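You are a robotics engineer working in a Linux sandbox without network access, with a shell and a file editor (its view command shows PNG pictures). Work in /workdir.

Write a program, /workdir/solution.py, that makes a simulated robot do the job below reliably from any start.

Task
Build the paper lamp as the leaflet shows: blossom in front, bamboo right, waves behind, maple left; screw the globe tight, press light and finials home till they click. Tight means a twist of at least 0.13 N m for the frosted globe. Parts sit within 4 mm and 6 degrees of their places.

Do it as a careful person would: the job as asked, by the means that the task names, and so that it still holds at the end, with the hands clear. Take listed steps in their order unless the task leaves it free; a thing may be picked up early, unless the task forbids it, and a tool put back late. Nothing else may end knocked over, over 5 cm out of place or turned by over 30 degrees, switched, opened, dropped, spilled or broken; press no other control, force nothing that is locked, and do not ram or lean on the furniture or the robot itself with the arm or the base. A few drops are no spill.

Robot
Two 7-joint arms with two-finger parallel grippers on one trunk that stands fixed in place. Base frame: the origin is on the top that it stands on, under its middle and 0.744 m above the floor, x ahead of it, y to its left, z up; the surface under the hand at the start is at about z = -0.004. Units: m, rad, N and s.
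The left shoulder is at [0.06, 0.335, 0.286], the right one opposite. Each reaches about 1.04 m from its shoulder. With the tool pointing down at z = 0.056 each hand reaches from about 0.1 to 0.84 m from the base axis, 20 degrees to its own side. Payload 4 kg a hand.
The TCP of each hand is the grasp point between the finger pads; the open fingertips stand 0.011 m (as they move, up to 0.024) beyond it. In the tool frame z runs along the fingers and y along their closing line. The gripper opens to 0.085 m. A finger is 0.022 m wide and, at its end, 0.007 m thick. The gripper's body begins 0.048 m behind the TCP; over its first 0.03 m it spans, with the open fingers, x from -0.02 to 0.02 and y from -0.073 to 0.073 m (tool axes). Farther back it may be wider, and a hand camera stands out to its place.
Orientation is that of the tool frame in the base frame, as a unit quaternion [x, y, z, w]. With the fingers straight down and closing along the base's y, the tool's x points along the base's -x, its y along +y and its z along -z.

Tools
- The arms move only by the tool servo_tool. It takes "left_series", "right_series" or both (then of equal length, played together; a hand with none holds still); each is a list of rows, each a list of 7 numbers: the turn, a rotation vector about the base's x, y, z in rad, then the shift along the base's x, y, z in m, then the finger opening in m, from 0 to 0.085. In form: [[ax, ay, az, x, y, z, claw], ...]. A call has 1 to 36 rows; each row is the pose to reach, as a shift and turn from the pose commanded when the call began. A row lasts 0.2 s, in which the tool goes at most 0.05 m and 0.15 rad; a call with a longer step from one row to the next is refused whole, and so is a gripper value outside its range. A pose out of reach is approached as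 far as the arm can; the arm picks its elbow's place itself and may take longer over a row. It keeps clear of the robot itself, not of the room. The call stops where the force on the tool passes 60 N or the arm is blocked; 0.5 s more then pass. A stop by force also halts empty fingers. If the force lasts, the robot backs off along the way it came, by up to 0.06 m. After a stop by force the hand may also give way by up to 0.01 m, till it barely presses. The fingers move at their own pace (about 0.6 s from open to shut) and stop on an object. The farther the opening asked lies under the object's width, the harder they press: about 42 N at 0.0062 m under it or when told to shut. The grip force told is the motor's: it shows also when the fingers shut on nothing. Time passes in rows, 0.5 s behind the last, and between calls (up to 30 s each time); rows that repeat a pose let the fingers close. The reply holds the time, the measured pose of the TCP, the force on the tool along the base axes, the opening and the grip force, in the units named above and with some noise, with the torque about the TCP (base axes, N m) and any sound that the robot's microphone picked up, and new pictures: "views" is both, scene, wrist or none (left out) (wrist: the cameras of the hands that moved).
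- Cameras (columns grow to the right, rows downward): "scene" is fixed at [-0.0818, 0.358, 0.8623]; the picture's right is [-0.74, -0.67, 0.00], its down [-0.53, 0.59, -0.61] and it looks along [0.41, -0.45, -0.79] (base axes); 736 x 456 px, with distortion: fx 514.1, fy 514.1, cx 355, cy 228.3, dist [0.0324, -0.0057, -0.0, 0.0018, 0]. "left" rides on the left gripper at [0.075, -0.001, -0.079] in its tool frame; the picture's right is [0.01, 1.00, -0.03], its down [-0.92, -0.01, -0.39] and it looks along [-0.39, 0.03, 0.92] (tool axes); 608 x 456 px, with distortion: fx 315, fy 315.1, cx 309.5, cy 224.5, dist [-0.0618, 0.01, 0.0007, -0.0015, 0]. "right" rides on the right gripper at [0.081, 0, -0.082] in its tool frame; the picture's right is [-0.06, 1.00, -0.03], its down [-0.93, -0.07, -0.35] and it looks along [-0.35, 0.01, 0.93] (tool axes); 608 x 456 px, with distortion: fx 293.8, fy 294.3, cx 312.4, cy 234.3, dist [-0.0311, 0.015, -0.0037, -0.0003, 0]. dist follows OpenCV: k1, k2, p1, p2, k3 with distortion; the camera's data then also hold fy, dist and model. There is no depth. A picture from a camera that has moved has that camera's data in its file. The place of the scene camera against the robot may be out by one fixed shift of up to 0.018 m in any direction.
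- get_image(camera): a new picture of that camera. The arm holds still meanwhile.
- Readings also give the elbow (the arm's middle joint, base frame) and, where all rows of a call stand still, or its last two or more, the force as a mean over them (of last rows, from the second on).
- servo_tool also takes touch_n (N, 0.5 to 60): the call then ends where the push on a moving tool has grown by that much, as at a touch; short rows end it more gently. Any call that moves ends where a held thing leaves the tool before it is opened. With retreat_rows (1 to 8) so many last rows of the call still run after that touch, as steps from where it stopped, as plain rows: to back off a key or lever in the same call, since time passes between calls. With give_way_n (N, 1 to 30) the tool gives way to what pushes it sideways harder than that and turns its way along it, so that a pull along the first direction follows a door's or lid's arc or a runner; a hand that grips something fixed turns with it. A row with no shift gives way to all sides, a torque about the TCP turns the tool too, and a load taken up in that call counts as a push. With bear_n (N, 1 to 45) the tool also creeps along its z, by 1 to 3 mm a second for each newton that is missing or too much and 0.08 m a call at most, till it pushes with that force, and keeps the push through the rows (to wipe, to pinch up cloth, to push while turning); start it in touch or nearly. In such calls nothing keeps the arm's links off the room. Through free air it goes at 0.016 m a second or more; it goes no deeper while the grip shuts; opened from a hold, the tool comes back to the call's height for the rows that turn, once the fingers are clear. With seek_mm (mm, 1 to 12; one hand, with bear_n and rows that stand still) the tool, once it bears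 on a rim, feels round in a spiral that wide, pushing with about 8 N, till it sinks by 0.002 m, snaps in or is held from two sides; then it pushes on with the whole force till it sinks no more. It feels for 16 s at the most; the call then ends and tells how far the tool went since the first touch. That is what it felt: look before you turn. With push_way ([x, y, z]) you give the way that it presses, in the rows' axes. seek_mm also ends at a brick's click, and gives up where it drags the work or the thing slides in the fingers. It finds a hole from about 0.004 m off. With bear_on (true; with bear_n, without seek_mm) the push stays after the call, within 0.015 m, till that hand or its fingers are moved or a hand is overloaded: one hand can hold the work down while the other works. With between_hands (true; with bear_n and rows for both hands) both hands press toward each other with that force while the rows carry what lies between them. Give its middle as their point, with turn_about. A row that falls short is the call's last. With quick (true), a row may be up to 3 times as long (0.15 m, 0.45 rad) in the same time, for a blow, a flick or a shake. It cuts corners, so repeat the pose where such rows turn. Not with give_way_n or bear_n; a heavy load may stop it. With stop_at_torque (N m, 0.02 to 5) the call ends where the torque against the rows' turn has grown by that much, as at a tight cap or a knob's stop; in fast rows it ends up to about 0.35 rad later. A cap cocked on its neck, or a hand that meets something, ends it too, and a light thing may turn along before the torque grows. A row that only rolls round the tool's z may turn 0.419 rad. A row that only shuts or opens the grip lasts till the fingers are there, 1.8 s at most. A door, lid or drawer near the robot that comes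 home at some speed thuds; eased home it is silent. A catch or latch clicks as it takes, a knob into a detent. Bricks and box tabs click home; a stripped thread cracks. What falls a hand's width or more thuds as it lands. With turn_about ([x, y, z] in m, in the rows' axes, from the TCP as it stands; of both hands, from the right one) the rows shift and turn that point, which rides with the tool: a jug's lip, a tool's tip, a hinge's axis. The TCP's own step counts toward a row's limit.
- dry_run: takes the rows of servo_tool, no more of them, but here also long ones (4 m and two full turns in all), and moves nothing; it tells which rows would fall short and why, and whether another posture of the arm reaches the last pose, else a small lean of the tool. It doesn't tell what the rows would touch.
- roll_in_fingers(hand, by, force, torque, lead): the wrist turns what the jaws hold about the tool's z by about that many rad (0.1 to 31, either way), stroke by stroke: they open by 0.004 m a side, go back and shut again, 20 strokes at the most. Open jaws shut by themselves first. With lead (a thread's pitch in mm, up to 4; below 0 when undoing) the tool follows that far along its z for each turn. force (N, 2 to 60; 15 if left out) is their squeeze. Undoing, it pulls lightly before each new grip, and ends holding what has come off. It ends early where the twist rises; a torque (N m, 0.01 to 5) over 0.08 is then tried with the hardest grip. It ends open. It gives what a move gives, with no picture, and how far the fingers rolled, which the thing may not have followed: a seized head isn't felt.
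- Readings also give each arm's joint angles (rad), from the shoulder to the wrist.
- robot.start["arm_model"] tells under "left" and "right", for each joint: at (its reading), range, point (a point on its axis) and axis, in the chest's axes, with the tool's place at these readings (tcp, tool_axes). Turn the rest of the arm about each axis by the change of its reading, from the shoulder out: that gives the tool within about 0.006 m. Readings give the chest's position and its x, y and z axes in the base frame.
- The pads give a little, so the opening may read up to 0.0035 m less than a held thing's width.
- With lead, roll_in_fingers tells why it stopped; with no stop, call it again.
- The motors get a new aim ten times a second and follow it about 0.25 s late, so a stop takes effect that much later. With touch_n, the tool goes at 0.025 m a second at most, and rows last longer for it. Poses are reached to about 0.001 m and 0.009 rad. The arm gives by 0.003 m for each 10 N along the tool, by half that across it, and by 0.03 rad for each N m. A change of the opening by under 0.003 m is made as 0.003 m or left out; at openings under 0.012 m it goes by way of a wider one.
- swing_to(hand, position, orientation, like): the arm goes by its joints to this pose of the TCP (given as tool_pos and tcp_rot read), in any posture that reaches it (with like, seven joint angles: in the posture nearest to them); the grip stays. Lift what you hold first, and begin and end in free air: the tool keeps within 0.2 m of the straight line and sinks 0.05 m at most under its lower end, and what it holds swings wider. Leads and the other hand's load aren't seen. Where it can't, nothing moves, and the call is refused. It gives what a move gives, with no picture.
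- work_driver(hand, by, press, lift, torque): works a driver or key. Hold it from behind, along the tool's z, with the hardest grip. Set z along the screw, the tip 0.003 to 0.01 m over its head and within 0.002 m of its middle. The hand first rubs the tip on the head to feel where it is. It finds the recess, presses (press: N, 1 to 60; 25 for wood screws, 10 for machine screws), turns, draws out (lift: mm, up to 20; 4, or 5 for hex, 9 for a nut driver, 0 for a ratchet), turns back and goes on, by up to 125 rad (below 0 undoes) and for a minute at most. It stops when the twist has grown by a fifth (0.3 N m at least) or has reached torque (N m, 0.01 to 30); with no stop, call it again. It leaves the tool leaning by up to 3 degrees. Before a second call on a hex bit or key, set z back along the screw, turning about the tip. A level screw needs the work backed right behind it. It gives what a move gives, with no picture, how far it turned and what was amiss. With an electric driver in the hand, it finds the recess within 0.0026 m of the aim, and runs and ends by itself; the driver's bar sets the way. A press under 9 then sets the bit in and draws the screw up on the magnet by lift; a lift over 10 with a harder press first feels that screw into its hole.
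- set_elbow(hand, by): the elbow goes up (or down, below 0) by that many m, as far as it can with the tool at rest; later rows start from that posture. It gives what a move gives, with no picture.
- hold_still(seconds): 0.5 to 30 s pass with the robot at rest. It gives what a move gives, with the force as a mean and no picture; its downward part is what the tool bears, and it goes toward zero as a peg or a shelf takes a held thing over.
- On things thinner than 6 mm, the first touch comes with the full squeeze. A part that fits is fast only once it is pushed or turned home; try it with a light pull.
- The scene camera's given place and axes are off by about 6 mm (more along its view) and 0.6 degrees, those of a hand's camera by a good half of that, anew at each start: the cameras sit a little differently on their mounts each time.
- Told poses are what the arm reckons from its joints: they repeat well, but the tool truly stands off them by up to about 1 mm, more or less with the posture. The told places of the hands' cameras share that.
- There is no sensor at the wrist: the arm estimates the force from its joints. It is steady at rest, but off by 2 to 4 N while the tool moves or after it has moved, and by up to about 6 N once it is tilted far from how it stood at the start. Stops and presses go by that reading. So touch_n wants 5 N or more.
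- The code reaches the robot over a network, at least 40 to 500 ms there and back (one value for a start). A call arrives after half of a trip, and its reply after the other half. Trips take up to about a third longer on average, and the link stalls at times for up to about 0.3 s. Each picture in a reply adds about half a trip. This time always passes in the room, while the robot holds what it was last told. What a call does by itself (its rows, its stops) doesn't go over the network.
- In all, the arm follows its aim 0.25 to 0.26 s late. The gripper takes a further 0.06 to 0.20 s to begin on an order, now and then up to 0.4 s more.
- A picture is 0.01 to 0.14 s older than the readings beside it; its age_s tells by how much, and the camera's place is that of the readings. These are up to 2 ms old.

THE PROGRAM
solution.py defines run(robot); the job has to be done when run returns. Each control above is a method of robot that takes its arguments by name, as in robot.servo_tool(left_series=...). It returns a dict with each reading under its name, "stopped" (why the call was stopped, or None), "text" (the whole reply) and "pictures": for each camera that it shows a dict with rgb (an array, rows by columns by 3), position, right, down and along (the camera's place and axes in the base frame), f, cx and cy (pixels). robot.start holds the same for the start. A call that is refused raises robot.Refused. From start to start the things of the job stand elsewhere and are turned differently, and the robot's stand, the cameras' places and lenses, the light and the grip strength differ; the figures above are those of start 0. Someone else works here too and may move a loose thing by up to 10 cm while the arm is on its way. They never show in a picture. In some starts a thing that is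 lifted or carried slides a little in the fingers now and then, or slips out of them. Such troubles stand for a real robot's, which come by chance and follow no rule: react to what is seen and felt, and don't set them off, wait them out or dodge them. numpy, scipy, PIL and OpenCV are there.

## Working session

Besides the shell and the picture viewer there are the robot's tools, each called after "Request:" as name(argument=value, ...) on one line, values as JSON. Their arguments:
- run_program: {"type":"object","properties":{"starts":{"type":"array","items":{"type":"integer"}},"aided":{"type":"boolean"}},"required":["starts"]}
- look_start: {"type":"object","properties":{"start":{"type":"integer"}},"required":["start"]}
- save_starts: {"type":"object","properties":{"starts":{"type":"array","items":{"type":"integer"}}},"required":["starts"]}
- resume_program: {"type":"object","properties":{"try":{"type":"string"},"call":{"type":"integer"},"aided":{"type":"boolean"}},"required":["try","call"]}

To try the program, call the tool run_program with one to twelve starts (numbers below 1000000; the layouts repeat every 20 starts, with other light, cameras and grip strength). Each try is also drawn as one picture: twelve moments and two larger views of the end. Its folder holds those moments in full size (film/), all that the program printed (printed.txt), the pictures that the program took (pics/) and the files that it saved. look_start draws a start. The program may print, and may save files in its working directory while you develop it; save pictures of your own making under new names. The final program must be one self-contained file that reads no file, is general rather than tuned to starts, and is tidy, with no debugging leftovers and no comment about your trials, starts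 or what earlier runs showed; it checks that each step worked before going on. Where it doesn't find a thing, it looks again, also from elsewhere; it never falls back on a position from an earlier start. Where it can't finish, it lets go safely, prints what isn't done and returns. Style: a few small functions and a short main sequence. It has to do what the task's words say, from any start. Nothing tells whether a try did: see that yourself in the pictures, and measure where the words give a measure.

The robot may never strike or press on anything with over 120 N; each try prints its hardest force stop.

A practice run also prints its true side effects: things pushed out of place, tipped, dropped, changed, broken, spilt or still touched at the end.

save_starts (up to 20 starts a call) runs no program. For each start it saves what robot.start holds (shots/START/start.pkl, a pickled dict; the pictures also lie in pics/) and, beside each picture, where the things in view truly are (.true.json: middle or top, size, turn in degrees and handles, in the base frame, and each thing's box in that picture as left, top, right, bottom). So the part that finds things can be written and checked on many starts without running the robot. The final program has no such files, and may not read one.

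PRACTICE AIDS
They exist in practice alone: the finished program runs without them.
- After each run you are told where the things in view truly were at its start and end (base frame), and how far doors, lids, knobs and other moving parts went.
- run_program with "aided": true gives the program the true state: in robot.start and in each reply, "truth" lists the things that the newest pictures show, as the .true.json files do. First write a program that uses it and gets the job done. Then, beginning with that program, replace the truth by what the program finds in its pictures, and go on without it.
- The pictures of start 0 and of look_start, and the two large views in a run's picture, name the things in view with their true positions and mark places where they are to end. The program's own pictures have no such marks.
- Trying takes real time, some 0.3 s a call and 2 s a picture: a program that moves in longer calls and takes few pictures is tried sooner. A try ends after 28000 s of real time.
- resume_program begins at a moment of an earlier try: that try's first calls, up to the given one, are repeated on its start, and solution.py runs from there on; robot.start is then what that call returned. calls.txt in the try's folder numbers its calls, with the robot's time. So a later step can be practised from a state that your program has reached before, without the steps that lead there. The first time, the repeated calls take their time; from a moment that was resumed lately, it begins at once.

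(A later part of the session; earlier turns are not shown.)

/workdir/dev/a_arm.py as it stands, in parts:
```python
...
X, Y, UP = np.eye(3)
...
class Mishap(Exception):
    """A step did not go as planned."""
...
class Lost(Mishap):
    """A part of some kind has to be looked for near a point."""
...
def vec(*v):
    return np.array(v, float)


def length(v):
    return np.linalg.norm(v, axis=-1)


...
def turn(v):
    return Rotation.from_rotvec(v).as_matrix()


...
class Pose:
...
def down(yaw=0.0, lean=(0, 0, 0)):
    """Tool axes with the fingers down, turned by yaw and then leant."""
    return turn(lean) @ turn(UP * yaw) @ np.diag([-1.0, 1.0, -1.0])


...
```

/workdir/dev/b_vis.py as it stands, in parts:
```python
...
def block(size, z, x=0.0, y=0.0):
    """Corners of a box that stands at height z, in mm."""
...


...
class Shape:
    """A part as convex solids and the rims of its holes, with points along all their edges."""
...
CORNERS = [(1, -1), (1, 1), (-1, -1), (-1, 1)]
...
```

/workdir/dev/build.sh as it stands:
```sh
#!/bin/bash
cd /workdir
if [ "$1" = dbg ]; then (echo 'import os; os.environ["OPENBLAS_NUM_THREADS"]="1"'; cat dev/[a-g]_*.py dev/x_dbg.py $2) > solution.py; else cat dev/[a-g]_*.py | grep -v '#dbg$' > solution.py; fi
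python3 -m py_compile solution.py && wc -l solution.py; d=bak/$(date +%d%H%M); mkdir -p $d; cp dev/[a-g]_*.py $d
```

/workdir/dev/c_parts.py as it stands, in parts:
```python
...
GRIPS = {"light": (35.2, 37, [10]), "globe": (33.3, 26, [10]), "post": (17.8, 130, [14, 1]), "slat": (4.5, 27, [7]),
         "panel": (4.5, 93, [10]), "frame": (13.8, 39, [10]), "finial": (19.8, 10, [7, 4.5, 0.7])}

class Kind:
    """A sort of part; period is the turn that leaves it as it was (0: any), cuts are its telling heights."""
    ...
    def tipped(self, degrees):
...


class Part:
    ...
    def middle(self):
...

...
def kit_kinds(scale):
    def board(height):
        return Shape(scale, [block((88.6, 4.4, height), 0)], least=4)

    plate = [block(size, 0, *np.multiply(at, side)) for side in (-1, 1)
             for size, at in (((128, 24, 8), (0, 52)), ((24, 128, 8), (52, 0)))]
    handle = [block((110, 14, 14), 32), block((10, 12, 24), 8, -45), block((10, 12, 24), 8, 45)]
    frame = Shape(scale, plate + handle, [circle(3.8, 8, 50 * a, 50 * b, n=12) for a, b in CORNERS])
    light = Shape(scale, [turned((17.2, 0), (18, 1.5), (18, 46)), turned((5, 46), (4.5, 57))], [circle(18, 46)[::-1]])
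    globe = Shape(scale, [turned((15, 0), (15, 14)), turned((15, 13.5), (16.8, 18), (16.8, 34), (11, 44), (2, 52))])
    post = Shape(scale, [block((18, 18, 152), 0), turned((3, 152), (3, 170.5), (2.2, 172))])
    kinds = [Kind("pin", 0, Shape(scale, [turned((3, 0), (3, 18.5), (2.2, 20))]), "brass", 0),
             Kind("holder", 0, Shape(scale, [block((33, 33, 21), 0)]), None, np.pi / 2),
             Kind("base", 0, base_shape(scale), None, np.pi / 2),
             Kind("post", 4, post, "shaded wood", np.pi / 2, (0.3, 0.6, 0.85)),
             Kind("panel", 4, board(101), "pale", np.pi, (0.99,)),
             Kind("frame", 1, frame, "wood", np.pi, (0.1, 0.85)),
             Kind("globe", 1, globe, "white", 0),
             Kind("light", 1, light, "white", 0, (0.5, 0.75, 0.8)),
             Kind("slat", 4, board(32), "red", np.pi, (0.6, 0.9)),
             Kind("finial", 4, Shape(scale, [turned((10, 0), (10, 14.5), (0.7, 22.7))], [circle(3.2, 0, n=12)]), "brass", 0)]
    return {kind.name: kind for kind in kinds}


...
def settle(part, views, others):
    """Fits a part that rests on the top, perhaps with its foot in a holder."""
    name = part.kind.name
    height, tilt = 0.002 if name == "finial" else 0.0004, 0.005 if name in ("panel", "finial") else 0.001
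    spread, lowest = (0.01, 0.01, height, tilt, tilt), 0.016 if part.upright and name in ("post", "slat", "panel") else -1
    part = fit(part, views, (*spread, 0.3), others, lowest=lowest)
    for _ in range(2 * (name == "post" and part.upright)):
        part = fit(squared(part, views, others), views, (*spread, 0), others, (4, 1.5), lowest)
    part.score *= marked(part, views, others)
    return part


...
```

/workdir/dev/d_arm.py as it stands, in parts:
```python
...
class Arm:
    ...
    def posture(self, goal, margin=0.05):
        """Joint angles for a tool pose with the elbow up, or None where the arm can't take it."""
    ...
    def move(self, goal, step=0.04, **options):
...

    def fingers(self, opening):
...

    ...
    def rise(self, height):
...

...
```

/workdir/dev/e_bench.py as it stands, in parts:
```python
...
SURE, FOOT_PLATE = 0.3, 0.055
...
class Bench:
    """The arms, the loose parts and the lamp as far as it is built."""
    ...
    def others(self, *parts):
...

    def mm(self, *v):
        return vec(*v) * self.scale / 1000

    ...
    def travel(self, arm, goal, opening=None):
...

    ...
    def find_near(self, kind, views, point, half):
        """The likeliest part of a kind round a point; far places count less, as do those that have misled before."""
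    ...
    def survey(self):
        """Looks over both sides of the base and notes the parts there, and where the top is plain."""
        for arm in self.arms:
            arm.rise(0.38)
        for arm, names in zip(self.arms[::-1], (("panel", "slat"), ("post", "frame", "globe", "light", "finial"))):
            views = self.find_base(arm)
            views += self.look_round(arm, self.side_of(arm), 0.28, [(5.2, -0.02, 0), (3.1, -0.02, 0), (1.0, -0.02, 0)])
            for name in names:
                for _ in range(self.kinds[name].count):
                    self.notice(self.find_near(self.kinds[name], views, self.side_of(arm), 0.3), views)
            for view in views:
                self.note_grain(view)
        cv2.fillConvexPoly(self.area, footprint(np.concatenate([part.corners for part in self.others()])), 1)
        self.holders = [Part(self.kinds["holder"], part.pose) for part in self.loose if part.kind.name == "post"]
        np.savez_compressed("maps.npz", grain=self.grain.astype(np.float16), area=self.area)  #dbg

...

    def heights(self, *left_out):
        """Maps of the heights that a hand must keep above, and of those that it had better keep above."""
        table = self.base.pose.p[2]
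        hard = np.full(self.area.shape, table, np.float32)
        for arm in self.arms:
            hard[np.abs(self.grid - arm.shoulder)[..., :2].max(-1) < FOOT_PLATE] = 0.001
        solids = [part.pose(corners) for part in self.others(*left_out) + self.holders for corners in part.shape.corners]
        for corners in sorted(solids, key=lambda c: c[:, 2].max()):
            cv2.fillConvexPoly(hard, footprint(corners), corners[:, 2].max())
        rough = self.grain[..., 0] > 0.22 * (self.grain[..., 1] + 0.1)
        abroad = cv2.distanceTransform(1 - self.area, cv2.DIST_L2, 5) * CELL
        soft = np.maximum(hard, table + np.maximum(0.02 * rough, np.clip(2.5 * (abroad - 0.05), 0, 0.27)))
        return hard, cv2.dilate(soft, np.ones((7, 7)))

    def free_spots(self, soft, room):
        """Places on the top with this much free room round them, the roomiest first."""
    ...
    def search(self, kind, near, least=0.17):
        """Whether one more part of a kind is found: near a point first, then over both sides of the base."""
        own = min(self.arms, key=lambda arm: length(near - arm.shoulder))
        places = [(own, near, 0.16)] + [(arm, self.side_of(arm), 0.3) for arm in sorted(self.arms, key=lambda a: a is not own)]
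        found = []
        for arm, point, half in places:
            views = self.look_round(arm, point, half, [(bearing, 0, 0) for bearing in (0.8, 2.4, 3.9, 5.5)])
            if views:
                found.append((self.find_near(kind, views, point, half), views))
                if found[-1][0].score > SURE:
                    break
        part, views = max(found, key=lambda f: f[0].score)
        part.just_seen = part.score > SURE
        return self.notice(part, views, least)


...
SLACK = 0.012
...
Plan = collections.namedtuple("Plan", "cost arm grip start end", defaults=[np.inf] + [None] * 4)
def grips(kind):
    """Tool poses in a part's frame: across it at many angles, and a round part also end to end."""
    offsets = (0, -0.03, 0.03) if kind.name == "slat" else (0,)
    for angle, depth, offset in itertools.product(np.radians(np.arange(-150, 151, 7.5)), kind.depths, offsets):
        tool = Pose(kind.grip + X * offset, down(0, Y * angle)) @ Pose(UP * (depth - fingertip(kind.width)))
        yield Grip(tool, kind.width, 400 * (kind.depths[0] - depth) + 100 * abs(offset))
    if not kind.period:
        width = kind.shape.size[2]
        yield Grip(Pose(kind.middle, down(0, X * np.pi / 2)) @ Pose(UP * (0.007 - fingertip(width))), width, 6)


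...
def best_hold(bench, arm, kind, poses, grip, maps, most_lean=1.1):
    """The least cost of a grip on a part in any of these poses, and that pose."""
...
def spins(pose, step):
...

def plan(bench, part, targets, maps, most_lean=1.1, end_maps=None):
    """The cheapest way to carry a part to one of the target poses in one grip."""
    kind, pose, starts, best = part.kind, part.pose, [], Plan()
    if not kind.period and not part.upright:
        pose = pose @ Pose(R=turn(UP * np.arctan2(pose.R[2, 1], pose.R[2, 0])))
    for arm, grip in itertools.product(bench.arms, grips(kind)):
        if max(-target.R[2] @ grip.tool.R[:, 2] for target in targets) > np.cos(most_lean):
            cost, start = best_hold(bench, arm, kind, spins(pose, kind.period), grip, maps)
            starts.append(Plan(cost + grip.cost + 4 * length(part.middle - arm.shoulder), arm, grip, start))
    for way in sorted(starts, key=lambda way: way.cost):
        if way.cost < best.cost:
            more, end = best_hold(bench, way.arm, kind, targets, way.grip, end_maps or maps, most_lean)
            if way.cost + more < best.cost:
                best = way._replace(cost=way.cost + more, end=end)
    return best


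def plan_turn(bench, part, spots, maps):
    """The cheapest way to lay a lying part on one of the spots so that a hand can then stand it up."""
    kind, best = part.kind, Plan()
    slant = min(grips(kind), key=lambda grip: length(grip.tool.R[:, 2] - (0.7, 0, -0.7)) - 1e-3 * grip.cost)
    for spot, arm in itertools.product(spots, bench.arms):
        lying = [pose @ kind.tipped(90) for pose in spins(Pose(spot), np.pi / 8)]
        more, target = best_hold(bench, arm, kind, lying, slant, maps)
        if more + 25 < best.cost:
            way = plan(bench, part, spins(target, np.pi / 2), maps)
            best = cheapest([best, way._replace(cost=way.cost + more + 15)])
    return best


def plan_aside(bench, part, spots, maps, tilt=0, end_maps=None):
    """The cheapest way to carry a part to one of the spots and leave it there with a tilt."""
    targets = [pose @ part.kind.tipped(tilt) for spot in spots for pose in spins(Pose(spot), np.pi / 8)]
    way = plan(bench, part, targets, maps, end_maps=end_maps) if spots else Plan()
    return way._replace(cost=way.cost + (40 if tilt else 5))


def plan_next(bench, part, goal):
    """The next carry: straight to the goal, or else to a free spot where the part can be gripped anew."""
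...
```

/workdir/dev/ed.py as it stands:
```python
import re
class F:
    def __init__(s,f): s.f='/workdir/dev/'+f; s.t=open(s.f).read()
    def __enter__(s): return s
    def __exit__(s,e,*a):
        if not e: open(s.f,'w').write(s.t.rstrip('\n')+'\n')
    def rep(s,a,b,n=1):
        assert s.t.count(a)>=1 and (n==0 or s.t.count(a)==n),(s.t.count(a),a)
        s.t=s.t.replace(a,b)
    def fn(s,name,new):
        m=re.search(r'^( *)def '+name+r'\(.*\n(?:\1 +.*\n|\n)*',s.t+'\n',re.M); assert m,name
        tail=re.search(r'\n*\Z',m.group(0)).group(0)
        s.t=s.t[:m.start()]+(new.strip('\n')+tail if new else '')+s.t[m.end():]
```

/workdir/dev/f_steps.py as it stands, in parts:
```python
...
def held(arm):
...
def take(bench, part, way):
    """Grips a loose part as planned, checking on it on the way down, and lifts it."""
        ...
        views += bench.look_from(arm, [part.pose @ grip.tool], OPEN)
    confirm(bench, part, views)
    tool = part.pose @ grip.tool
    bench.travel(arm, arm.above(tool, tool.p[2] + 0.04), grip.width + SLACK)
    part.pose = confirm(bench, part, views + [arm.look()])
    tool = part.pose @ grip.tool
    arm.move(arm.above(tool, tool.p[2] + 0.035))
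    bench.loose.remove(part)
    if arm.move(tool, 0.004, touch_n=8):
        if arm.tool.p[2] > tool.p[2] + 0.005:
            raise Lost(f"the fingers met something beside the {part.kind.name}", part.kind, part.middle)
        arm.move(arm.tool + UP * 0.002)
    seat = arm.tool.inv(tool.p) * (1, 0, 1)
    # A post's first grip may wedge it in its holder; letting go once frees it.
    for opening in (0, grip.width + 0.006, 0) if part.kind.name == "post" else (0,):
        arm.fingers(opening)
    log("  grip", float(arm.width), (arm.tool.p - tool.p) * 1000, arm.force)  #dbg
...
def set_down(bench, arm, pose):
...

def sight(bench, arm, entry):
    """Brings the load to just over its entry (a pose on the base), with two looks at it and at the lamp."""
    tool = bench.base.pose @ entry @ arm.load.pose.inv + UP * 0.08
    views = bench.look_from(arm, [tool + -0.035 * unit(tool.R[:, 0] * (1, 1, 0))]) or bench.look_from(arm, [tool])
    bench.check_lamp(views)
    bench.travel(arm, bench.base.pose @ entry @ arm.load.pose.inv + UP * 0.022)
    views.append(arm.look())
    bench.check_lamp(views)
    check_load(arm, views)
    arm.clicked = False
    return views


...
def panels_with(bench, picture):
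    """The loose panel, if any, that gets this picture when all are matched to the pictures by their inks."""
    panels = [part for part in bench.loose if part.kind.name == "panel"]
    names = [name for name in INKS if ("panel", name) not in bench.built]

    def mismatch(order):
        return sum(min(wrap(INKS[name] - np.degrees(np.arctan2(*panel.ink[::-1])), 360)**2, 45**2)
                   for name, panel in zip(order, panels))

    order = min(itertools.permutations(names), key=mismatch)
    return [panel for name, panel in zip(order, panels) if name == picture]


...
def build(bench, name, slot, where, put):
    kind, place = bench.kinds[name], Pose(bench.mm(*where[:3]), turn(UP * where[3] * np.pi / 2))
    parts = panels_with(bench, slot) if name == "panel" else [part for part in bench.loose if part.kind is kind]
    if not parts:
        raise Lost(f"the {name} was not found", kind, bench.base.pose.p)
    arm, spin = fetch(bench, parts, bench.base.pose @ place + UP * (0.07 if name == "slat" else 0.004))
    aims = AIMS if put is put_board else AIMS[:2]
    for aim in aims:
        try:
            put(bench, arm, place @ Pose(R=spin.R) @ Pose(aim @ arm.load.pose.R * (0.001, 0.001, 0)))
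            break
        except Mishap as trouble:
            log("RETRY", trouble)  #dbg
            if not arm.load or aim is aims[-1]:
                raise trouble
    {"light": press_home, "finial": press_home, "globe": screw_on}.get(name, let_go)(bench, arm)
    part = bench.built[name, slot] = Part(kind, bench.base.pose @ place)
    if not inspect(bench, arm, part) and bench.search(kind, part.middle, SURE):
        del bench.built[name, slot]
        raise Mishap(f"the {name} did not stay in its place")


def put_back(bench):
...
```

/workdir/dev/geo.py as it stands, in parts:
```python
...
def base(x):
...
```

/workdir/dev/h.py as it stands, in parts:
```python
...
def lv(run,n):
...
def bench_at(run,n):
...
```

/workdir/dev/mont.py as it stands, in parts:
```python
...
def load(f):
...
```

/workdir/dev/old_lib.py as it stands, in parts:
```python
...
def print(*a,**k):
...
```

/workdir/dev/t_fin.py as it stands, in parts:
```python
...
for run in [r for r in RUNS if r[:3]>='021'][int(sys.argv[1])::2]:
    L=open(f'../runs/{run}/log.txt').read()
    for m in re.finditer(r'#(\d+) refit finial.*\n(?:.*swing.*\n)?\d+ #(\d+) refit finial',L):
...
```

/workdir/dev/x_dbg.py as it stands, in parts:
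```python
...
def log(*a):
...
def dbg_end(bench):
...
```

```bash
cd /workdir/dev; python3 - <<'E'
from ed import F
with F('e_bench.py') as f:
    f.rep("def heights(self, *left_out):","def heights(self, *left_out, added=()):")
    f.rep("""        solids = [part.pose(corners) for part in self.others(*left_out) + self.holders for corners in part.shape.corners]
""","""        parts = [*self.others(*left_out), *self.holders, *added]
        solids = [part.pose(corners) for part in parts for corners in part.shape.corners]
""")
    f.rep("""    def mm(self, *v):""","""    def spare(self, name):
        return [part for part in self.loose if part.kind.name == name]

    def mm(self, *v):""")
    f.rep('for part in self.loose if part.kind.name == "post"]','for part in self.spare("post")]')
    f.t+='''

def plan_ahead(bench, slat):
    """What is gained by moving a slat aside before the lamp's posts stand in the way, and how to move it."""
    posts = [Part(bench.kinds["post"], bench.base.pose @ Pose(bench.mm(50 * a, 50 * b, 10))) for a, b in CORNERS]
    between = bench.heights(slat, added=posts)
    spots = bench.free_spots(between[1], slat.shape.size[0] / 2)
    later = plan_aside(bench, slat, spots, bench.heights(*bench.spare("slat"), *bench.spare("post"), added=posts))
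    now = plan_aside(bench, slat, spots, bench.heights(slat), end_maps=between)
    return min(later.cost, 150) - now.cost, now
'''
with F('f_steps.py') as f:
    f.rep('panels = [part for part in bench.loose if part.kind.name == "panel"]','panels = bench.spare("panel")')
    f.rep('else [part for part in bench.loose if part.kind is kind]','else bench.spare(name)')
    f.fn("fetch",'''
def pick_up(bench, part, way):
    """Takes a part, and remembers a grip that failed or a find that proved false."""
    log("PLAN", part.kind.name, part.middle, way.cost, way.arm.side, way.grip.tool.R[:, 2], way.grip.cost, "->", way.end.p)  #dbg
    try:
        take(bench, part, way)
    except Mishap as mishap:
        bench.failed_at.append(way.start @ way.grip.tool)
        if isinstance(mishap, Lost) and (part.just_seen or part.score < SURE):
            bench.ghosts.append(part.middle)
        raise


def fetch(bench, parts, goal):
    """Takes the handiest of the parts in a grip that suits the goal; gives the arm and the goal as that grip turns it."""
    way, part = min(((plan_next(bench, part, goal), part) for part in parts), key=lambda choice: choice[0].cost)
    for _ in range(5):
        if way.arm is None:
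            break
        pick_up(bench, part, way)
        if np.allclose(way.end.p, goal.p):
            return way.arm, goal.inv @ way.end
        set_down(bench, way.arm, way.end)
        way = plan_next(bench, part, goal)
    raise Mishap(f"no hand can get at the {part.kind.name}")


def unblock_slats(bench):
    """Moves aside the slats that the lamp's posts would shut in, the worst first."""
    for slat in sorted(bench.spare("slat"), key=lambda slat: -plan_ahead(bench, slat)[0]):
        gain, way = plan_ahead(bench, slat)
        if gain < 15:
            return
        pick_up(bench, slat, way)
        set_down(bench, way.arm, way.end)
''')
    f.rep("""    arm, spin = fetch(""","""    if (name, slot) == ("post", 0):
        unblock_slats(bench)
    arm, spin = fetch(""")
E
grep -h "left the tool" -B1 ../runs/0*/log.txt | grep -c "left the tool"; grep "slipped" ../runs/0*/log.txt -B1 | grep -v "^--" | sed 's/..\/runs\///; s/_start/\//; s/\/log.txt./ /' | cut -c1-110; grep END ../runs/02*/log.txt | cut -c1-200
```

```text
12
012/0 202 #27    > r [0.282 -0.054 0.100] F [0.0 0.7 -0.3] fingers rolled: 3.316|strokes: 2|stopped: the grip 
012/0 202 #27 MISHAP the globe slipped out of the fingers
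012/104 242 #31    > r [0.227 -0.060 0.111] F [0.4 0.8 0.5] fingers rolled: 2.967|strokes: 2|stopped: the grip
012/104 242 #31 MISHAP the globe slipped out of the fingers
012/104 343 #44    > r [0.224 -0.059 0.110] F [-0.2 1.2 1.4] fingers rolled: 2.967|strokes: 2|stopped: the gri
012/104 343 #44 MISHAP the globe slipped out of the fingers
017/0 579 #75    > r [0.353 -0.283 0.215] F [0.9 1.7 -0.7] stopped in row 4 (right hand): the held thing left 
017/0 579 #75 MISHAP the slat slipped out of the fingers
022/305 942 #111    > r [0.537 -0.350 0.134] F [-1.3 -0.6 0.1] stopped in row 5 (right hand): the held thing l
022/305 942 #111 MISHAP the panel slipped out of the fingers
022/305 1045 #126    > r [0.422 -0.253 0.260] F [-1.5 -1.1 -1.9] stopped in row 4 (right hand): the held thing
022/305 1045 #126 MISHAP the panel slipped out of the fingers
022/319 729 #80    > r [0.341 -0.318 0.066] F [-0.100 -0.100 -0.300] stopped in row 5 (right hand): the held t
022/319 729 #80 MISHAP the slat slipped out of the fingers
023/319 904 #91    > l [0.432 0.027 0.062] F [-1.2 0.9 -0.2] stopped in row 5 (left hand): the held thing left
023/319 904 #91 MISHAP the slat slipped out of the fingers
023/319 1077 #110    > l [0.432 0.028 0.168] F [-0.7 1.2 0.4] stopped in row 4 (left hand): the held thing lef
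023/319 1077 #110 MISHAP the slat slipped out of the fingers
023/319 1452 #159    > l [0.163 0.070 0.212] F [-0.200 0.200 -0.100] heard: thud|stopped in row 6 (left hand):
023/319 1452 #159 MISHAP the finial slipped out of the fingers
025/306 943 #107    > r [0.386 -0.277 0.134] F [-1.0 0.5 -1.0] stopped in row 5 (right hand): the held thing l
025/306 943 #107 MISHAP the panel slipped out of the fingers
025/306 1608 #199    > r [0.341 0.169 0.258] F [0.1 -1.5 0.0] heard: thud|stopped in row 17 (right hand): the 
025/306 1608 #199 MISHAP the finial slipped out of the fingers
025/317 881 #98    > r [0.395 -0.248 0.204] F [-1.8 4.2 -3.4] stopped in row 4 (right hand): the held thing le
025/317 881 #98 MISHAP the slat slipped out of the fingers
025/407 749 #85    > r [0.388 -0.078 0.062] F [0.600 0.600 0.400] stopped in row 5 (right hand): the held thin
025/407 749 #85 MISHAP the slat slipped out of the fingers
../runs/022_start305/log.txt:942 #112 END []
../runs/022_start305/log.txt:1045 #127 END [('panel', [0.357, -0.27, 0.013], 90)]
../runs/022_start319/log.txt:729 #81 END []
../runs/023_start319/log.txt:904 #92 END []
../runs/023_start319/log.txt:1077 #111 END []
../runs/023_start319/log.txt:1452 #160 END []
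../runs/025_start306/log.txt:943 #108 END []
../runs/025_start306/log.txt:1608 #200 END []
../runs/025_start317/log.txt:881 #99 END []
../runs/025_start407/log.txt:749 #86 END [(' slat', [0.396, -0.062, -0.003], 90)]
```

```bash
cd /workdir/dev; python3 - <<'E'
from ed import F
with F('c_parts.py') as f:
    f.rep('''"finial": (19.8, 10, [7, 4.5, 0.7])}''','''"finial": (19.8, 10, [7, 4.5, 0.7]),
         "flat slat": (31.5, 2.2, [1])}''')
    f.rep('''             Kind("finial", 4,''','''             Kind("flat slat", 0, Shape(scale, [block((88.6, 32, 4.4), 0)], least=4), "red", np.pi, (0.9,)),
             Kind("finial", 4,''')
    f.rep('''    height, tilt = 0.002 if name == "finial" else 0.0004, 0.005 if name in ("panel", "finial") else 0.001
''','''    height, tilt = {"finial": (0.002, 0.005), "panel": (0.0004, 0.005), "flat slat": (0.004, 0.03)}.get(name, (0.0004, 0.001))
''')
with F('e_bench.py') as f:
    f.rep('''    offsets = (0, -0.03, 0.03) if kind.name == "slat" else (0,)
''','''    offsets = {"slat": (0, -0.03, 0.03), "flat slat": (-0.03, 0.03)}.get(kind.name, (0,))
''')
    f.rep('''        found = []
        for arm, point, half in places:''','''        forms, found = [form for name, form in self.kinds.items() if name.split()[-1] in kind.name], []
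        for arm, point, half in places:''')
    f.rep('''            if views:
                found.append((self.find_near(kind, views, point, half), views))
                if found[-1][0].score > SURE:
                    break
''','''            found += [(self.find_near(form, views, point, half), views) for form in forms if views]
            if any(part.score > SURE for part, _ in found):
                break
''')
    f.rep('''    targets = [pose @ part.kind.tipped(tilt) for spot in spots for pose in spins(Pose(spot), np.pi / 8)]
    way = plan(bench, part, targets, maps, end_maps=end_maps) if spots else Plan()
''','''    way = plan(bench, part, resting(part.kind, spots, tilt), maps, end_maps=end_maps) if spots else Plan()
''')
    f.rep('''        lying = [pose @ kind.tipped(90) for pose in spins(Pose(spot), np.pi / 8)]
        more, target = best_hold(bench, arm, kind, lying, slant, maps)
''','''        more, target = best_hold(bench, arm, kind, resting(kind, [spot], 90), slant, maps)
''')
    f.rep('''def plan(bench, part''','''def resting(kind, spots, tilt=0):
    return [pose @ kind.tipped(tilt) for spot in spots for pose in spins(Pose(spot), np.pi / 8)]


def plan(bench, part''')
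with F('f_steps.py') as f:
    f.rep('''def sight(bench''','''def stand_up(bench, flat):
    """Picks a slat off its face by one end, passes it to the other hand and stands it on a free spot."""
    kind, maps, meeting = bench.kinds["slat"], bench.heights(flat), vec(0.42, 0, 0.32)
    way = plan(bench, flat, spins(Pose(meeting), np.pi), maps, 0.3)
    if way.arm is None:
        raise Mishap("no hand can get at the fallen slat")
    giver, taker = sorted(bench.arms, key=lambda arm: arm is not way.arm)
    slant = turn(X * giver.sign * np.pi / 4)
    pick_up(bench, flat, way)
    bench.travel(giver, Pose(meeting, slant.T @ way.end.R) @ giver.load.pose.inv)
    slat = Part(kind, Pose(held(giver)(flat.kind.middle), slant) @ Pose(-kind.middle))
    grip = max((g for g in grips(kind) if g.tool.R[2, 2] < -0.999), key=lambda g: length(slat.pose(g.tool.p) - giver.tool.p))
    tool, spots = slat.pose @ grip.tool, bench.free_spots(maps[1], kind.shape.size[0] / 2)
    _, slat.pose = best_hold(bench, taker, kind, resting(kind, spots), grip, maps)
    if slat.pose is None:
        raise Mishap("there is no room to stand the fallen slat")
    bench.parked = []
    taker.travel(tool @ Pose(UP * -0.1), meeting[2], 0.025)
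    taker.move(tool, 0.01)
    taker.fingers(0)
    giver.load = None
    giver.fingers(giver.width + SLACK)
    giver.move(giver.tool @ Pose(UP * -0.1), 0.02)
    taker.load, taker.source = Part(kind, grip.tool.inv), slat
    set_down(bench, taker, slat.pose)


def sight(bench''')
    f.rep('''    if arm.move(tool, 0.004, touch_n=8):''','''    if arm.move(tool + UP * -0.006 * (part.kind.name == "flat slat"), 0.004, touch_n=8):''')
    f.rep('''    parts = panels_with(''','''    for flat in bench.spare("flat slat"):
        stand_up(bench, flat)
    parts = panels_with(''')
E
cat > t_tmp.py <<'E'
from h import *
B=Bench(Rb); m=vec(.42,0,.32)
for a in B.arms:
    for yaw in (0,np.pi):
        t=Pose(m,turn(X*-a.sign*np.pi/4)@down(yaw)); print(a.side,yaw,a.posture(t),a.posture(t@Pose(UP*-.1)),a.posture(Pose(m,down(yaw))) is not None)
for run,ns in (('025_start407',range(87,91)),):
    B,v=bench_at(run,ns[0]); vs=[lv(run,n) for n in ns]
    for k in ('slat','flat slat'):
        t=time.time(); p=B.find_near(B.kinds[k],vs,vec(.388,-.078,.06),.16); print(k,p.score,p.middle*1000,p.pose.R[:,2],time.time()-t)
B,v=bench_at('023_start319',93); vs=[lv('023_start319',n) for n in range(93,97)]
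for k in ('slat','flat slat'):
    p=B.find_near(B.kinds[k],vs,vec(.432,.027,.06),.16); print(k,p.score,p.middle*1000,p.pose.R[:,2])
B,v=bench_at('022_start319',82); vs=[lv('022_start319',n) for n in range(82,86)]
for k in ('slat','flat slat'):
    p=B.find_near(B.kinds[k],vs,vec(.341,-.318,.06),.16); print(k,p.score,p.middle*1000,p.pose.R[:,2])
E
OPENBLAS_NUM_THREADS=1 python3 t_tmp.py
```

```text
left 0 [ 0.3   0.25  0.    1.84 -0.92  1.01 -2.94] [ 0.11  0.15  0.    1.72 -0.82  1.29 -3.  ] True
left 3.141592653589793 [ 0.3   0.25  0.    1.84 -0.92  1.01  0.2 ] [ 0.11  0.15  0.    1.72 -0.82  1.29  0.14] True
right 0 [ 0.3   0.25  0.    1.84 -0.92  1.01 -2.94] [ 0.11  0.15  0.    1.72 -0.82  1.29 -3.  ] True
right 3.141592653589793 [ 0.3   0.25  0.    1.84 -0.92  1.01  0.2 ] [ 0.11  0.15  0.    1.72 -0.82  1.29  0.14] True
slat 0.058550813087028246 [399.81 -62.    16.96] [ 0. -0.  1.] 0.5953412055969238
flat slat 0.5062756832345743 [396.04 -62.21  -1.93] [-0.02  0.02  1.  ] 0.1826174259185791
slat 0.5443570439800143 [431.92  27.38   8.01] [ 0. -0.  1.]
flat slat 0.09687921936799988 [443.1   23.17   2.18] [-0.01  0.    1.  ]
slat 0.6725868259818443 [ 341.67 -318.39   14.29] [-0.  0.  1.]
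flat slat 0.038137004791750945 [ 337.04 -342.25   16.97] [ 0. -0.  1.]
```

```bash
cd /workdir/dev; sed -i 's/vec(0.42, 0, 0.32)/vec(0.34, 0, 0.32)/' f_steps.py; python3 - <<'E'
from h import *
B=Bench(Rb); m=vec(.34,0,.32); a=B.arms[0]
for yaw in (0,np.pi):
  for dx in (-.03,.03):
    t=Pose(m+X*dx,turn(X*-a.sign*np.pi/4)@down(yaw)); print(a.side,yaw,a.posture(t),a.posture(t@Pose(UP*-.1)),a.posture(Pose(m,down(yaw))) is not None)
E
cat > /tmp/x2.py <<'E'
def _run(robot):
    bench = Bench(robot); bench.survey()
    goal = bench.base.pose @ Pose(bench.mm(0, -50, 100))
    for i in range(2):
        arm, _ = fetch(bench, sorted(bench.spare("slat"), key=lambda p: p.middle[1])[:2], goal)
        if i == 0:
            spot = bench.free_spots(bench.heights()[1], 0.045)[0]
            bench.travel(arm, Pose(spot + UP * 0.06, arm.tool.R @ turn(X * 0.3)))
        arm.load = None; arm.fingers(0.02); log("DROP", arm.tool.p); point = arm.tool.p; arm.rise(0.25); dbg_end(bench)
        trouble = Lost("", bench.kinds["slat"], point)
        for _ in range(3):
            try:
                put_back(bench)
                if isinstance(trouble, Lost): bench.search(trouble.kind, trouble.point)
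                for flat in bench.spare("flat slat"): stand_up(bench, flat)
                break
            except Mishap as e: log("MISHAP", e); trouble = e
    dbg_end(bench)
E
./build.sh dbg /tmp/x2.py
```

```text
left 0 [ 0.41  0.02  0.    2.12 -0.97  0.9  -2.97] None True
left 0 [ 0.34  0.15  0.    1.97 -0.95  0.96 -2.94] [ 0.13  0.03  0.    1.85 -0.83  1.26 -3.  ] True
left 3.141592653589793 [ 0.41  0.02  0.    2.12 -0.97  0.9   0.18] [ 0.16 -0.11  0.    1.99 -0.83  1.25  0.11] True
left 3.141592653589793 [ 0.34  0.15  0.    1.97 -0.95  0.96  0.2 ] [ 0.13  0.03  0.    1.85 -0.83  1.26  0.14] True
1656 solution.py
```

Request:
run_program(starts=[407,300,312], aided=true)

```text
start 407: the program ran to its end; ended at 442 s after 184 calls; force stops 0; side effects: none; picture: runs/027_start407/film.png
truly, at the start (base frame, m): lamp base middle [0.237, -0.143, 0.009], turned -76.0 degrees; grooved post middle [0.374, 0.107, 0.081], turned 108.0 degrees; grooved post middle [0.392, 0.058, 0.081], turned 110.0 degrees; grooved post middle [0.308, 0.083, 0.081], turned 110.0 degrees; grooved post middle [0.326, 0.035, 0.081], turned 110.0 degrees; lacquered slat middle [0.341, -0.39, 0.016], turned 115.0 degrees; blossom panel middle [0.441, -0.359, 0.048], turned -66.0 degrees; lacquered slat middle [0.298, -0.276, 0.016], turned 127.0 degrees; bamboo panel middle [0.393, -0.254, 0.048], turned -66.0 degrees; lacquered slat middle [0.381, -0.386, 0.016], turned -66.0 degrees; wave panel middle [0.513, -0.326, 0.048], turned -66.0 degrees; lacquered slat middle [0.336, -0.262, 0.016], turned 116.0 degrees; maple panel middle [0.466, -0.221, 0.048], turned -66.0 degrees; top frame middle [0.308, 0.182, 0.022], turned 110.0 degrees; battery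 light middle [0.197, 0.176, 0.018], turned 14.0 degrees; frosted globe middle [0.233, 0.131, 0.025], turned 162.0 degrees
truly, at the end (base frame, m): lamp base middle [0.237, -0.143, 0.009], turned -76.0 degrees; grooved post middle [0.374, 0.107, 0.081], turned 108.0 degrees; grooved post middle [0.392, 0.058, 0.081], turned 110.0 degrees; grooved post middle [0.308, 0.083, 0.081], turned 110.0 degrees; grooved post middle [0.326, 0.035, 0.081], turned 110.0 degrees; lacquered slat middle [0.388, -0.08, 0.01], turned 0.0 degrees; blossom panel middle [0.439, -0.361, 0.048], turned -64.0 degrees; lacquered slat middle [0.248, 0.049, 0.016], turned -45.0 degrees; bamboo panel middle [0.389, -0.257, 0.048], turned -64.0 degrees; lacquered slat middle [0.38, -0.39, 0.016], turned -64.0 degrees; wave panel middle [0.51, -0.327, 0.048], turned -64.0 degrees; lacquered slat middle [0.332, -0.267, 0.016], turned 117.0 degrees; maple panel middle [0.46, -0.223, 0.048], turned -64.0 degrees; top frame middle [0.308, 0.182, 0.022], turned 110.0 degrees; battery light middle [0.198, 0.173, 0.017], turned -73.0 degrees; frosted globe middle [0.233, 0.131, 0.025], turned 162.0 degrees

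start 300: the program ran to its end; ended at 448 s after 182 calls; force stops 1, the hardest at 60 N; side effects: andon right is still touched; andon skirt2 was dropped, not set down; picture: runs/027_start300/film.png
truly, at the start (base frame, m): lamp base middle [0.282, -0.054, 0.011], turned -92.0 degrees; grooved post middle [0.409, 0.184, 0.087], turned 104.0 degrees; grooved post middle [0.422, 0.131, 0.087], turned 103.0 degrees; grooved post middle [0.337, 0.166, 0.087], turned 104.0 degrees; grooved post middle [0.326, 0.101, 0.087], turned 118.0 degrees; lacquered slat middle [0.317, -0.378, 0.018], turned 101.0 degrees; blossom panel middle [0.438, -0.355, 0.052], turned -79.0 degrees; lacquered slat middle [0.293, -0.258, 0.018], turned 101.0 degrees; bamboo panel middle [0.414, -0.234, 0.052], turned 101.0 degrees; lacquered slat middle [0.358, -0.386, 0.018], turned 97.0 degrees; wave panel middle [0.521, -0.339, 0.052], turned -79.0 degrees; lacquered slat middle [0.347, -0.247, 0.018], turned -79.0 degrees; maple panel middle [0.496, -0.219, 0.052], turned 101.0 degrees; top frame middle [0.348, 0.27, 0.025], turned 103.0 degrees; battery light middle [0.267, 0.22, 0.03], turned 94.0 degrees; frosted globe middle [0.255, 0.271, 0.028], turned 167.0 degrees
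truly, at the end (base frame, m): lamp base middle [0.282, -0.054, 0.011], turned -92.0 degrees; grooved post middle [0.409, 0.184, 0.087], turned 103.0 degrees; grooved post middle [0.422, 0.131, 0.087], turned 104.0 degrees; grooved post middle [0.337, 0.166, 0.087], turned 104.0 degrees; grooved post middle [0.326, 0.101, 0.087], turned 118.0 degrees; lacquered slat middle [0.442, -0.066, 0.012], turned -180.0 degrees; blossom panel middle [0.438, -0.355, 0.052], turned -79.0 degrees; lacquered slat middle [0.293, -0.258, 0.018], turned 101.0 degrees; bamboo panel middle [0.414, -0.234, 0.052], turned 101.0 degrees; lacquered slat middle [0.348, -0.388, 0.004], turned 102.0 degrees; wave panel middle [0.521, -0.339, 0.052], turned -79.0 degrees; lacquered slat middle [0.347, -0.247, 0.018], turned -79.0 degrees; maple panel middle [0.496, -0.219, 0.052], turned 101.0 degrees; top frame middle [0.349, 0.27, 0.025], turned 103.0 degrees; battery light middle [0.268, 0.22, 0.03], turned 94.0 degrees; frosted globe middle [0.255, 0.271, 0.028], turned 167.0 degrees

start 312: the program ran to its end; ended at 363 s after 133 calls; force stops 0; side effects: andon skirt1 was dropped, not set down; picture: runs/027_start312/film.png
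truly, at the start (base frame, m): lamp base middle [0.294, -0.076, 0.007], turned -74.0 degrees; grooved post middle [0.42, 0.142, 0.085], turned 104.0 degrees; grooved post middle [0.433, 0.088, 0.085], turned 104.0 degrees; grooved post middle [0.346, 0.124, 0.085], turned 104.0 degrees; grooved post middle [0.359, 0.07, 0.085], turned 104.0 degrees; lacquered slat middle [0.326, -0.403, 0.014], turned 109.0 degrees; blossom panel middle [0.445, -0.361, 0.049], turned -71.0 degrees; lacquered slat middle [0.284, -0.285, 0.014], turned 109.0 degrees; bamboo panel middle [0.403, -0.243, 0.049], turned -71.0 degrees; lacquered slat middle [0.378, -0.385, 0.014], turned 109.0 degrees; wave panel middle [0.525, -0.333, 0.049], turned -71.0 degrees; lacquered slat middle [0.336, -0.267, 0.014], turned 109.0 degrees; maple panel middle [0.483, -0.215, 0.049], turned 109.0 degrees; top frame middle [0.358, 0.231, 0.021], turned 104.0 degrees; battery light middle [0.251, 0.242, 0.027], turned -47.0 degrees; frosted globe middle [0.272, 0.181, 0.024], turned 114.0 degrees
truly, at the end (base frame, m): lamp base middle [0.294, -0.076, 0.007], turned -74.0 degrees; grooved post middle [0.42, 0.142, 0.085], turned 104.0 degrees; grooved post middle [0.433, 0.088, 0.085], turned 104.0 degrees; grooved post middle [0.346, 0.124, 0.085], turned 104.0 degrees; grooved post middle [0.359, 0.07, 0.085], turned 104.0 degrees; lacquered slat middle [0.433, -0.019, 0.008], turned 0.0 degrees; blossom panel middle [0.444, -0.361, 0.049], turned -71.0 degrees; lacquered slat middle [0.309, -0.273, 0.0], turned 109.0 degrees; bamboo panel middle [0.403, -0.243, 0.049], turned -71.0 degrees; lacquered slat middle [0.378, -0.385, 0.014], turned 109.0 degrees; wave panel middle [0.525, -0.333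, 0.049], turned -71.0 degrees; lacquered slat middle [0.336, -0.267, 0.014], turned 109.0 degrees; maple panel middle [0.483, -0.215, 0.049], turned 109.0 degrees; top frame middle [0.358, 0.231, 0.021], turned 104.0 degrees; battery light middle [0.251, 0.242, 0.027], turned -47.0 degrees; frosted globe middle [0.272, 0.181, 0.024], turned 114.0 degrees
```

```bash
cd /workdir/dev; for s in 407 300 312; do echo == $s; ./lg 027/$s | sed -n '/DROP/,$p' | grep -vE "swing|refit slat|END|load|stops so far: 1, the hardest at 60 N$" | cut -c1-150; done; grep -m1 "passed its limit" ../runs/027_start300/log.txt | cut -c1-300
```

```text
== 407
137 #18 DROP [.388 -.080 .061]
169 #23 notice flat slat [.382 -.079 -.001] True .384 -
169 #23 PLAN flat slat [.382 -.079 -.001] 5.025 right [.0 .0 -1.0] 3.000 -> [.340 .000 .320]
174 #25 refit flat slat .479 [.2 1.1 -2.6] .251 [.2 1.2 -2.8] True -
176 #26 refit flat slat .496 [-.3 -.3 -1.8] .393 [-.2 -.4 -1.8] True -
181 #26    > r [.395 -.106 .018] F [.3 -.8 1.7] TOUCH
183 #26   grip .030 [.682 .399 -.166] [1.2 -.1 .7]
185 #26    > r [.395 -.106 .044] F [.7 .5 -.7] STOP the held thing left the tool
185 #26 MISHAP the flat slat slipped out of the fingers
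217 #30 notice flat slat [.365 -.080 -.002] True .314 -
217 #30 PLAN flat slat [.365 -.080 -.002] 4.967 right [.0 .0 -1.0] 3.000 -> [.340 .000 .320]
221 #32 refit flat slat .559 [.5 2.1 -2.6] .550 [.5 2.1 -2.8] True -
223 #33 refit flat slat .508 [.1 1.2 .0] .508 [.2 .6 -1.0] True -
229 #33   grip .030 [-.1 .7 -2.5] [-2.0 .7 10.1]
275 #33 REFUSED
275 #33 REFUSED
300 #34    > l [.419 -.080 .038] F [.9 -1.3 1.7] TOUCH
305 #34 PLAN slat [.298 -.276 .017] 2.500 right [.1 .0 -1.0] .000 -> [.248 -.188 .089]
325 #37   grip .004 [.104 -.039 .530] [.7 .6 .4]
330 #37    > r [.299 -.278 .261] F [1.3 -1.1 1.4] heard: thud
330 #37 DROP [.299 -.278 .261]
346 #42 notice flat slat [.285 -.298 .012] True .564 -
346 #42 PLAN flat slat [.285 -.298 .012] 12.572 left [.0 .0 -1.0] 3.000 -> [.340 .000 .320]
364 #44 refit flat slat .769 [1.6 -1.8 -2.7] .783 [1.7 -1.9 -3.0] True -
367 #45 refit flat slat .675 [1.3 -1.3 -2.0] .680 [1.3 -1.2 -1.9] True -
372 #45   grip .030 [-.2 -.3 -4.6] [.5 -1.9 2.7]
377 #45 REFUSED
438 #46    > r [.227 .070 .045] F [.7 -.2 1.1] TOUCH
== 300
148 #19 DROP [.442 -.067 .062]
186 #24 notice flat slat [.434 -.066 -.002] True .432 -
186 #24 PLAN flat slat [.434 -.066 -.002] 5.205 right [.0 .0 -1.0] 3.000 -> [.340 .000 .320]
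204 #26 refit flat slat .667 [.2 -2.2 -3.7] .654 [.3 -2.4 -4.2] True -
207 #27 refit flat slat .655 [-.2 -1.7 -2.0] .645 [-.2 -1.8 -2.1] True -
212 #27    > r [.422 -.039 .019] F [-1.4 2.2 1.2] TOUCH
215 #27   grip .032 [.3 .2 2.3] [-1.3 2.1 -.6]
271 #27 REFUSED
271 #27 REFUSED
298 #28    > l [.473 -.066 .040] F [.5 -.1 1.5] TOUCH
303 #28 PLAN slat [.358 -.386 .017] 1.624 right [.0 .0 -1.0] .000 -> [.280 -.103 .096]
327 #31   grip .004 [.267 .614 .128] [.1 2.8 -1.1]
332 #31    > r [.357 -.385 .262] F [-1.4 2.5 -3.0] heard: thud
332 #31 DROP [.357 -.385 .262]
352 #36 notice flat slat [.338 -.391 .011] True .508 -
352 #36 PLAN flat slat [.338 -.391 .011] 11.220 right [.0 .0 -1.0] 3.000 -> [.340 .000 .320]
363 #38 refit flat slat .538 [-.9 -2.7 -6.0] .530 [-.9 -2.7 -6.5] True -
366 #39 refit flat slat .471 [-.6 -2.4 -5.9] .459 [-.7 -2.4 -6.1] True -
371 #39    > r [.333 -.363 .031] F [-1.5 1.4 -.4] TOUCH
373 #39    > r [.330 -.364 .035] F [-.8 3.1 -1.8] stops so far: 1, the hardest at 60 N|STOP the force on the tool passed its limit at 60 N (the readin
373 #39   grip .000 [-3.1 -.7 7.1] [-.8 3.1 -1.8]
376 #40 MISHAP the fingers missed the flat slat
392 #44 notice flat slat [.349 -.388 .004] True .597 -
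392 #44 PLAN flat slat [.349 -.388 .004] 69.870 right [.0 .0 -1.0] 3.000 -> [.340 .000 .320]
408 #46 refit flat slat .592 [.3 .2 1.2] .624 [-1.1 -.6 -2.6] True -
411 #47 refit flat slat .523 [-1.1 -.7 -2.3] .560 [-1.1 -.6 -2.1] True -
416 #47    > r [.357 -.417 .036] F [-1.3 1.4 2.0] stops so far: 1, the hardest at 60 N|TOUCH
416 #47 MISHAP the fingers met something beside the flat slat
432 #51 notice flat slat [.349 -.389 .002] True .415 -
432 #51 PLAN flat slat [.349 -.389 .002] 16.430 right [.0 .0 -1.0] 3.000 -> [.340 .000 .320]
439 #53 refit flat slat .496 [-.6 1.5 .4] .379 [-.6 1.5 .3] True -
442 #54 refit flat slat .460 [-1.0 1.7 .6] .450 [-1.0 1.8 .2] True -
447 #54    > r [.342 -.359 .033] F [-1.9 1.8 .5] stops so far: 1, the hardest at 60 N|TOUCH
447 #54 MISHAP the fingers met something beside the flat slat
== 312
163 #19 DROP [.432 -.018 .059]
202 #24 notice flat slat [.426 -.023 -.004] True .361 -
202 #24 PLAN flat slat [.426 -.023 -.004] 5.436 right [.0 .0 -1.0] 3.000 -> [.340 .000 .320]
208 #26 refit flat slat .425 [-.1 1.1 -3.3] .424 [-.3 1.5 -5.1] True -
212 #27 refit flat slat .349 [-1.9 1.1 -5.2] .355 [-2.0 1.6 -6.2] True -
217 #27    > r [.430 -.053 .015] F [2.7 .7 1.9] TOUCH
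220 #27   grip .033 [.0 -.3 4.0] [3.6 .6 .5]
272 #27 REFUSED
272 #27 REFUSED
299 #28    > l [.465 -.018 .037] F [.000 .500 .100] TOUCH
305 #28 PLAN slat [.284 -.285 .014] 2.854 left [.0 .0 -1.0] .000 -> [.308 -.123 .094]
329 #31   grip .004 [.220 -.281 -.241] [-.8 .9 .5]
335 #31    > l [.283 -.285 .262] F [.4 1.3 -.7] heard: thud
335 #31 DROP [.283 -.285 .262]
360 #36 notice flat slat [.311 -.273 .002] True .440 -
360 #36 MISHAP no hand can get at the fallen slat
360 #36 MISHAP no hand can get at the fallen slat
360 #36 MISHAP no hand can get at the fallen slat
373 #39    > r [0.330 -0.364 0.035] F [-0.8 3.1 -1.8] stops so far: 1, the hardest at 60 N|stopped in row 1 (right hand): the force on the tool passed its limit at 60 N (the readings are from after the stop); the commanded pose is now the measured one
```

```bash
cd /workdir/dev; python3 sv.py 4 380 027/300:39:0.16:0.338,-0.391,0.011 027/300:47:0.16:0.349,-0.388,0.004 027/312:35:0.2:0.311,-0.273,0.002 027/312:27:0.13:0.426,-0.023,-0.004
```

```text
(no output)
```

View /workdir/v/m.jpg

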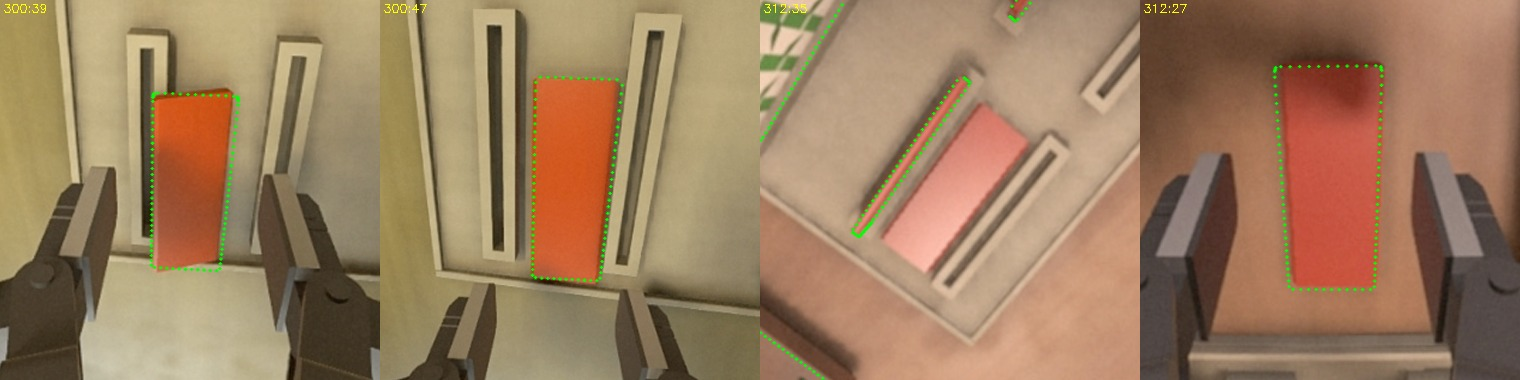

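```bash
cd /workdir/dev; python3 - <<'E'
from ed import F
with F('c_parts.py') as f:
    f.rep('"flat slat": (0.004, 0.03)','"flat slat": (0.0015, 0.03)')
with F('f_steps.py') as f:
    f.rep('''    for flat in bench.spare("flat slat"):
        stand_up(bench, flat)
''','''    if name == "slat" and bench.spare("flat slat") and not bench.spare("slat"):
        stand_up(bench, bench.spare("flat slat")[0])
''')
    f.rep('vec(0.34, 0, 0.32)','vec(0.4, 0, 0.32)')
E
./build.sh dbg
```

```text
1638 solution.py
```

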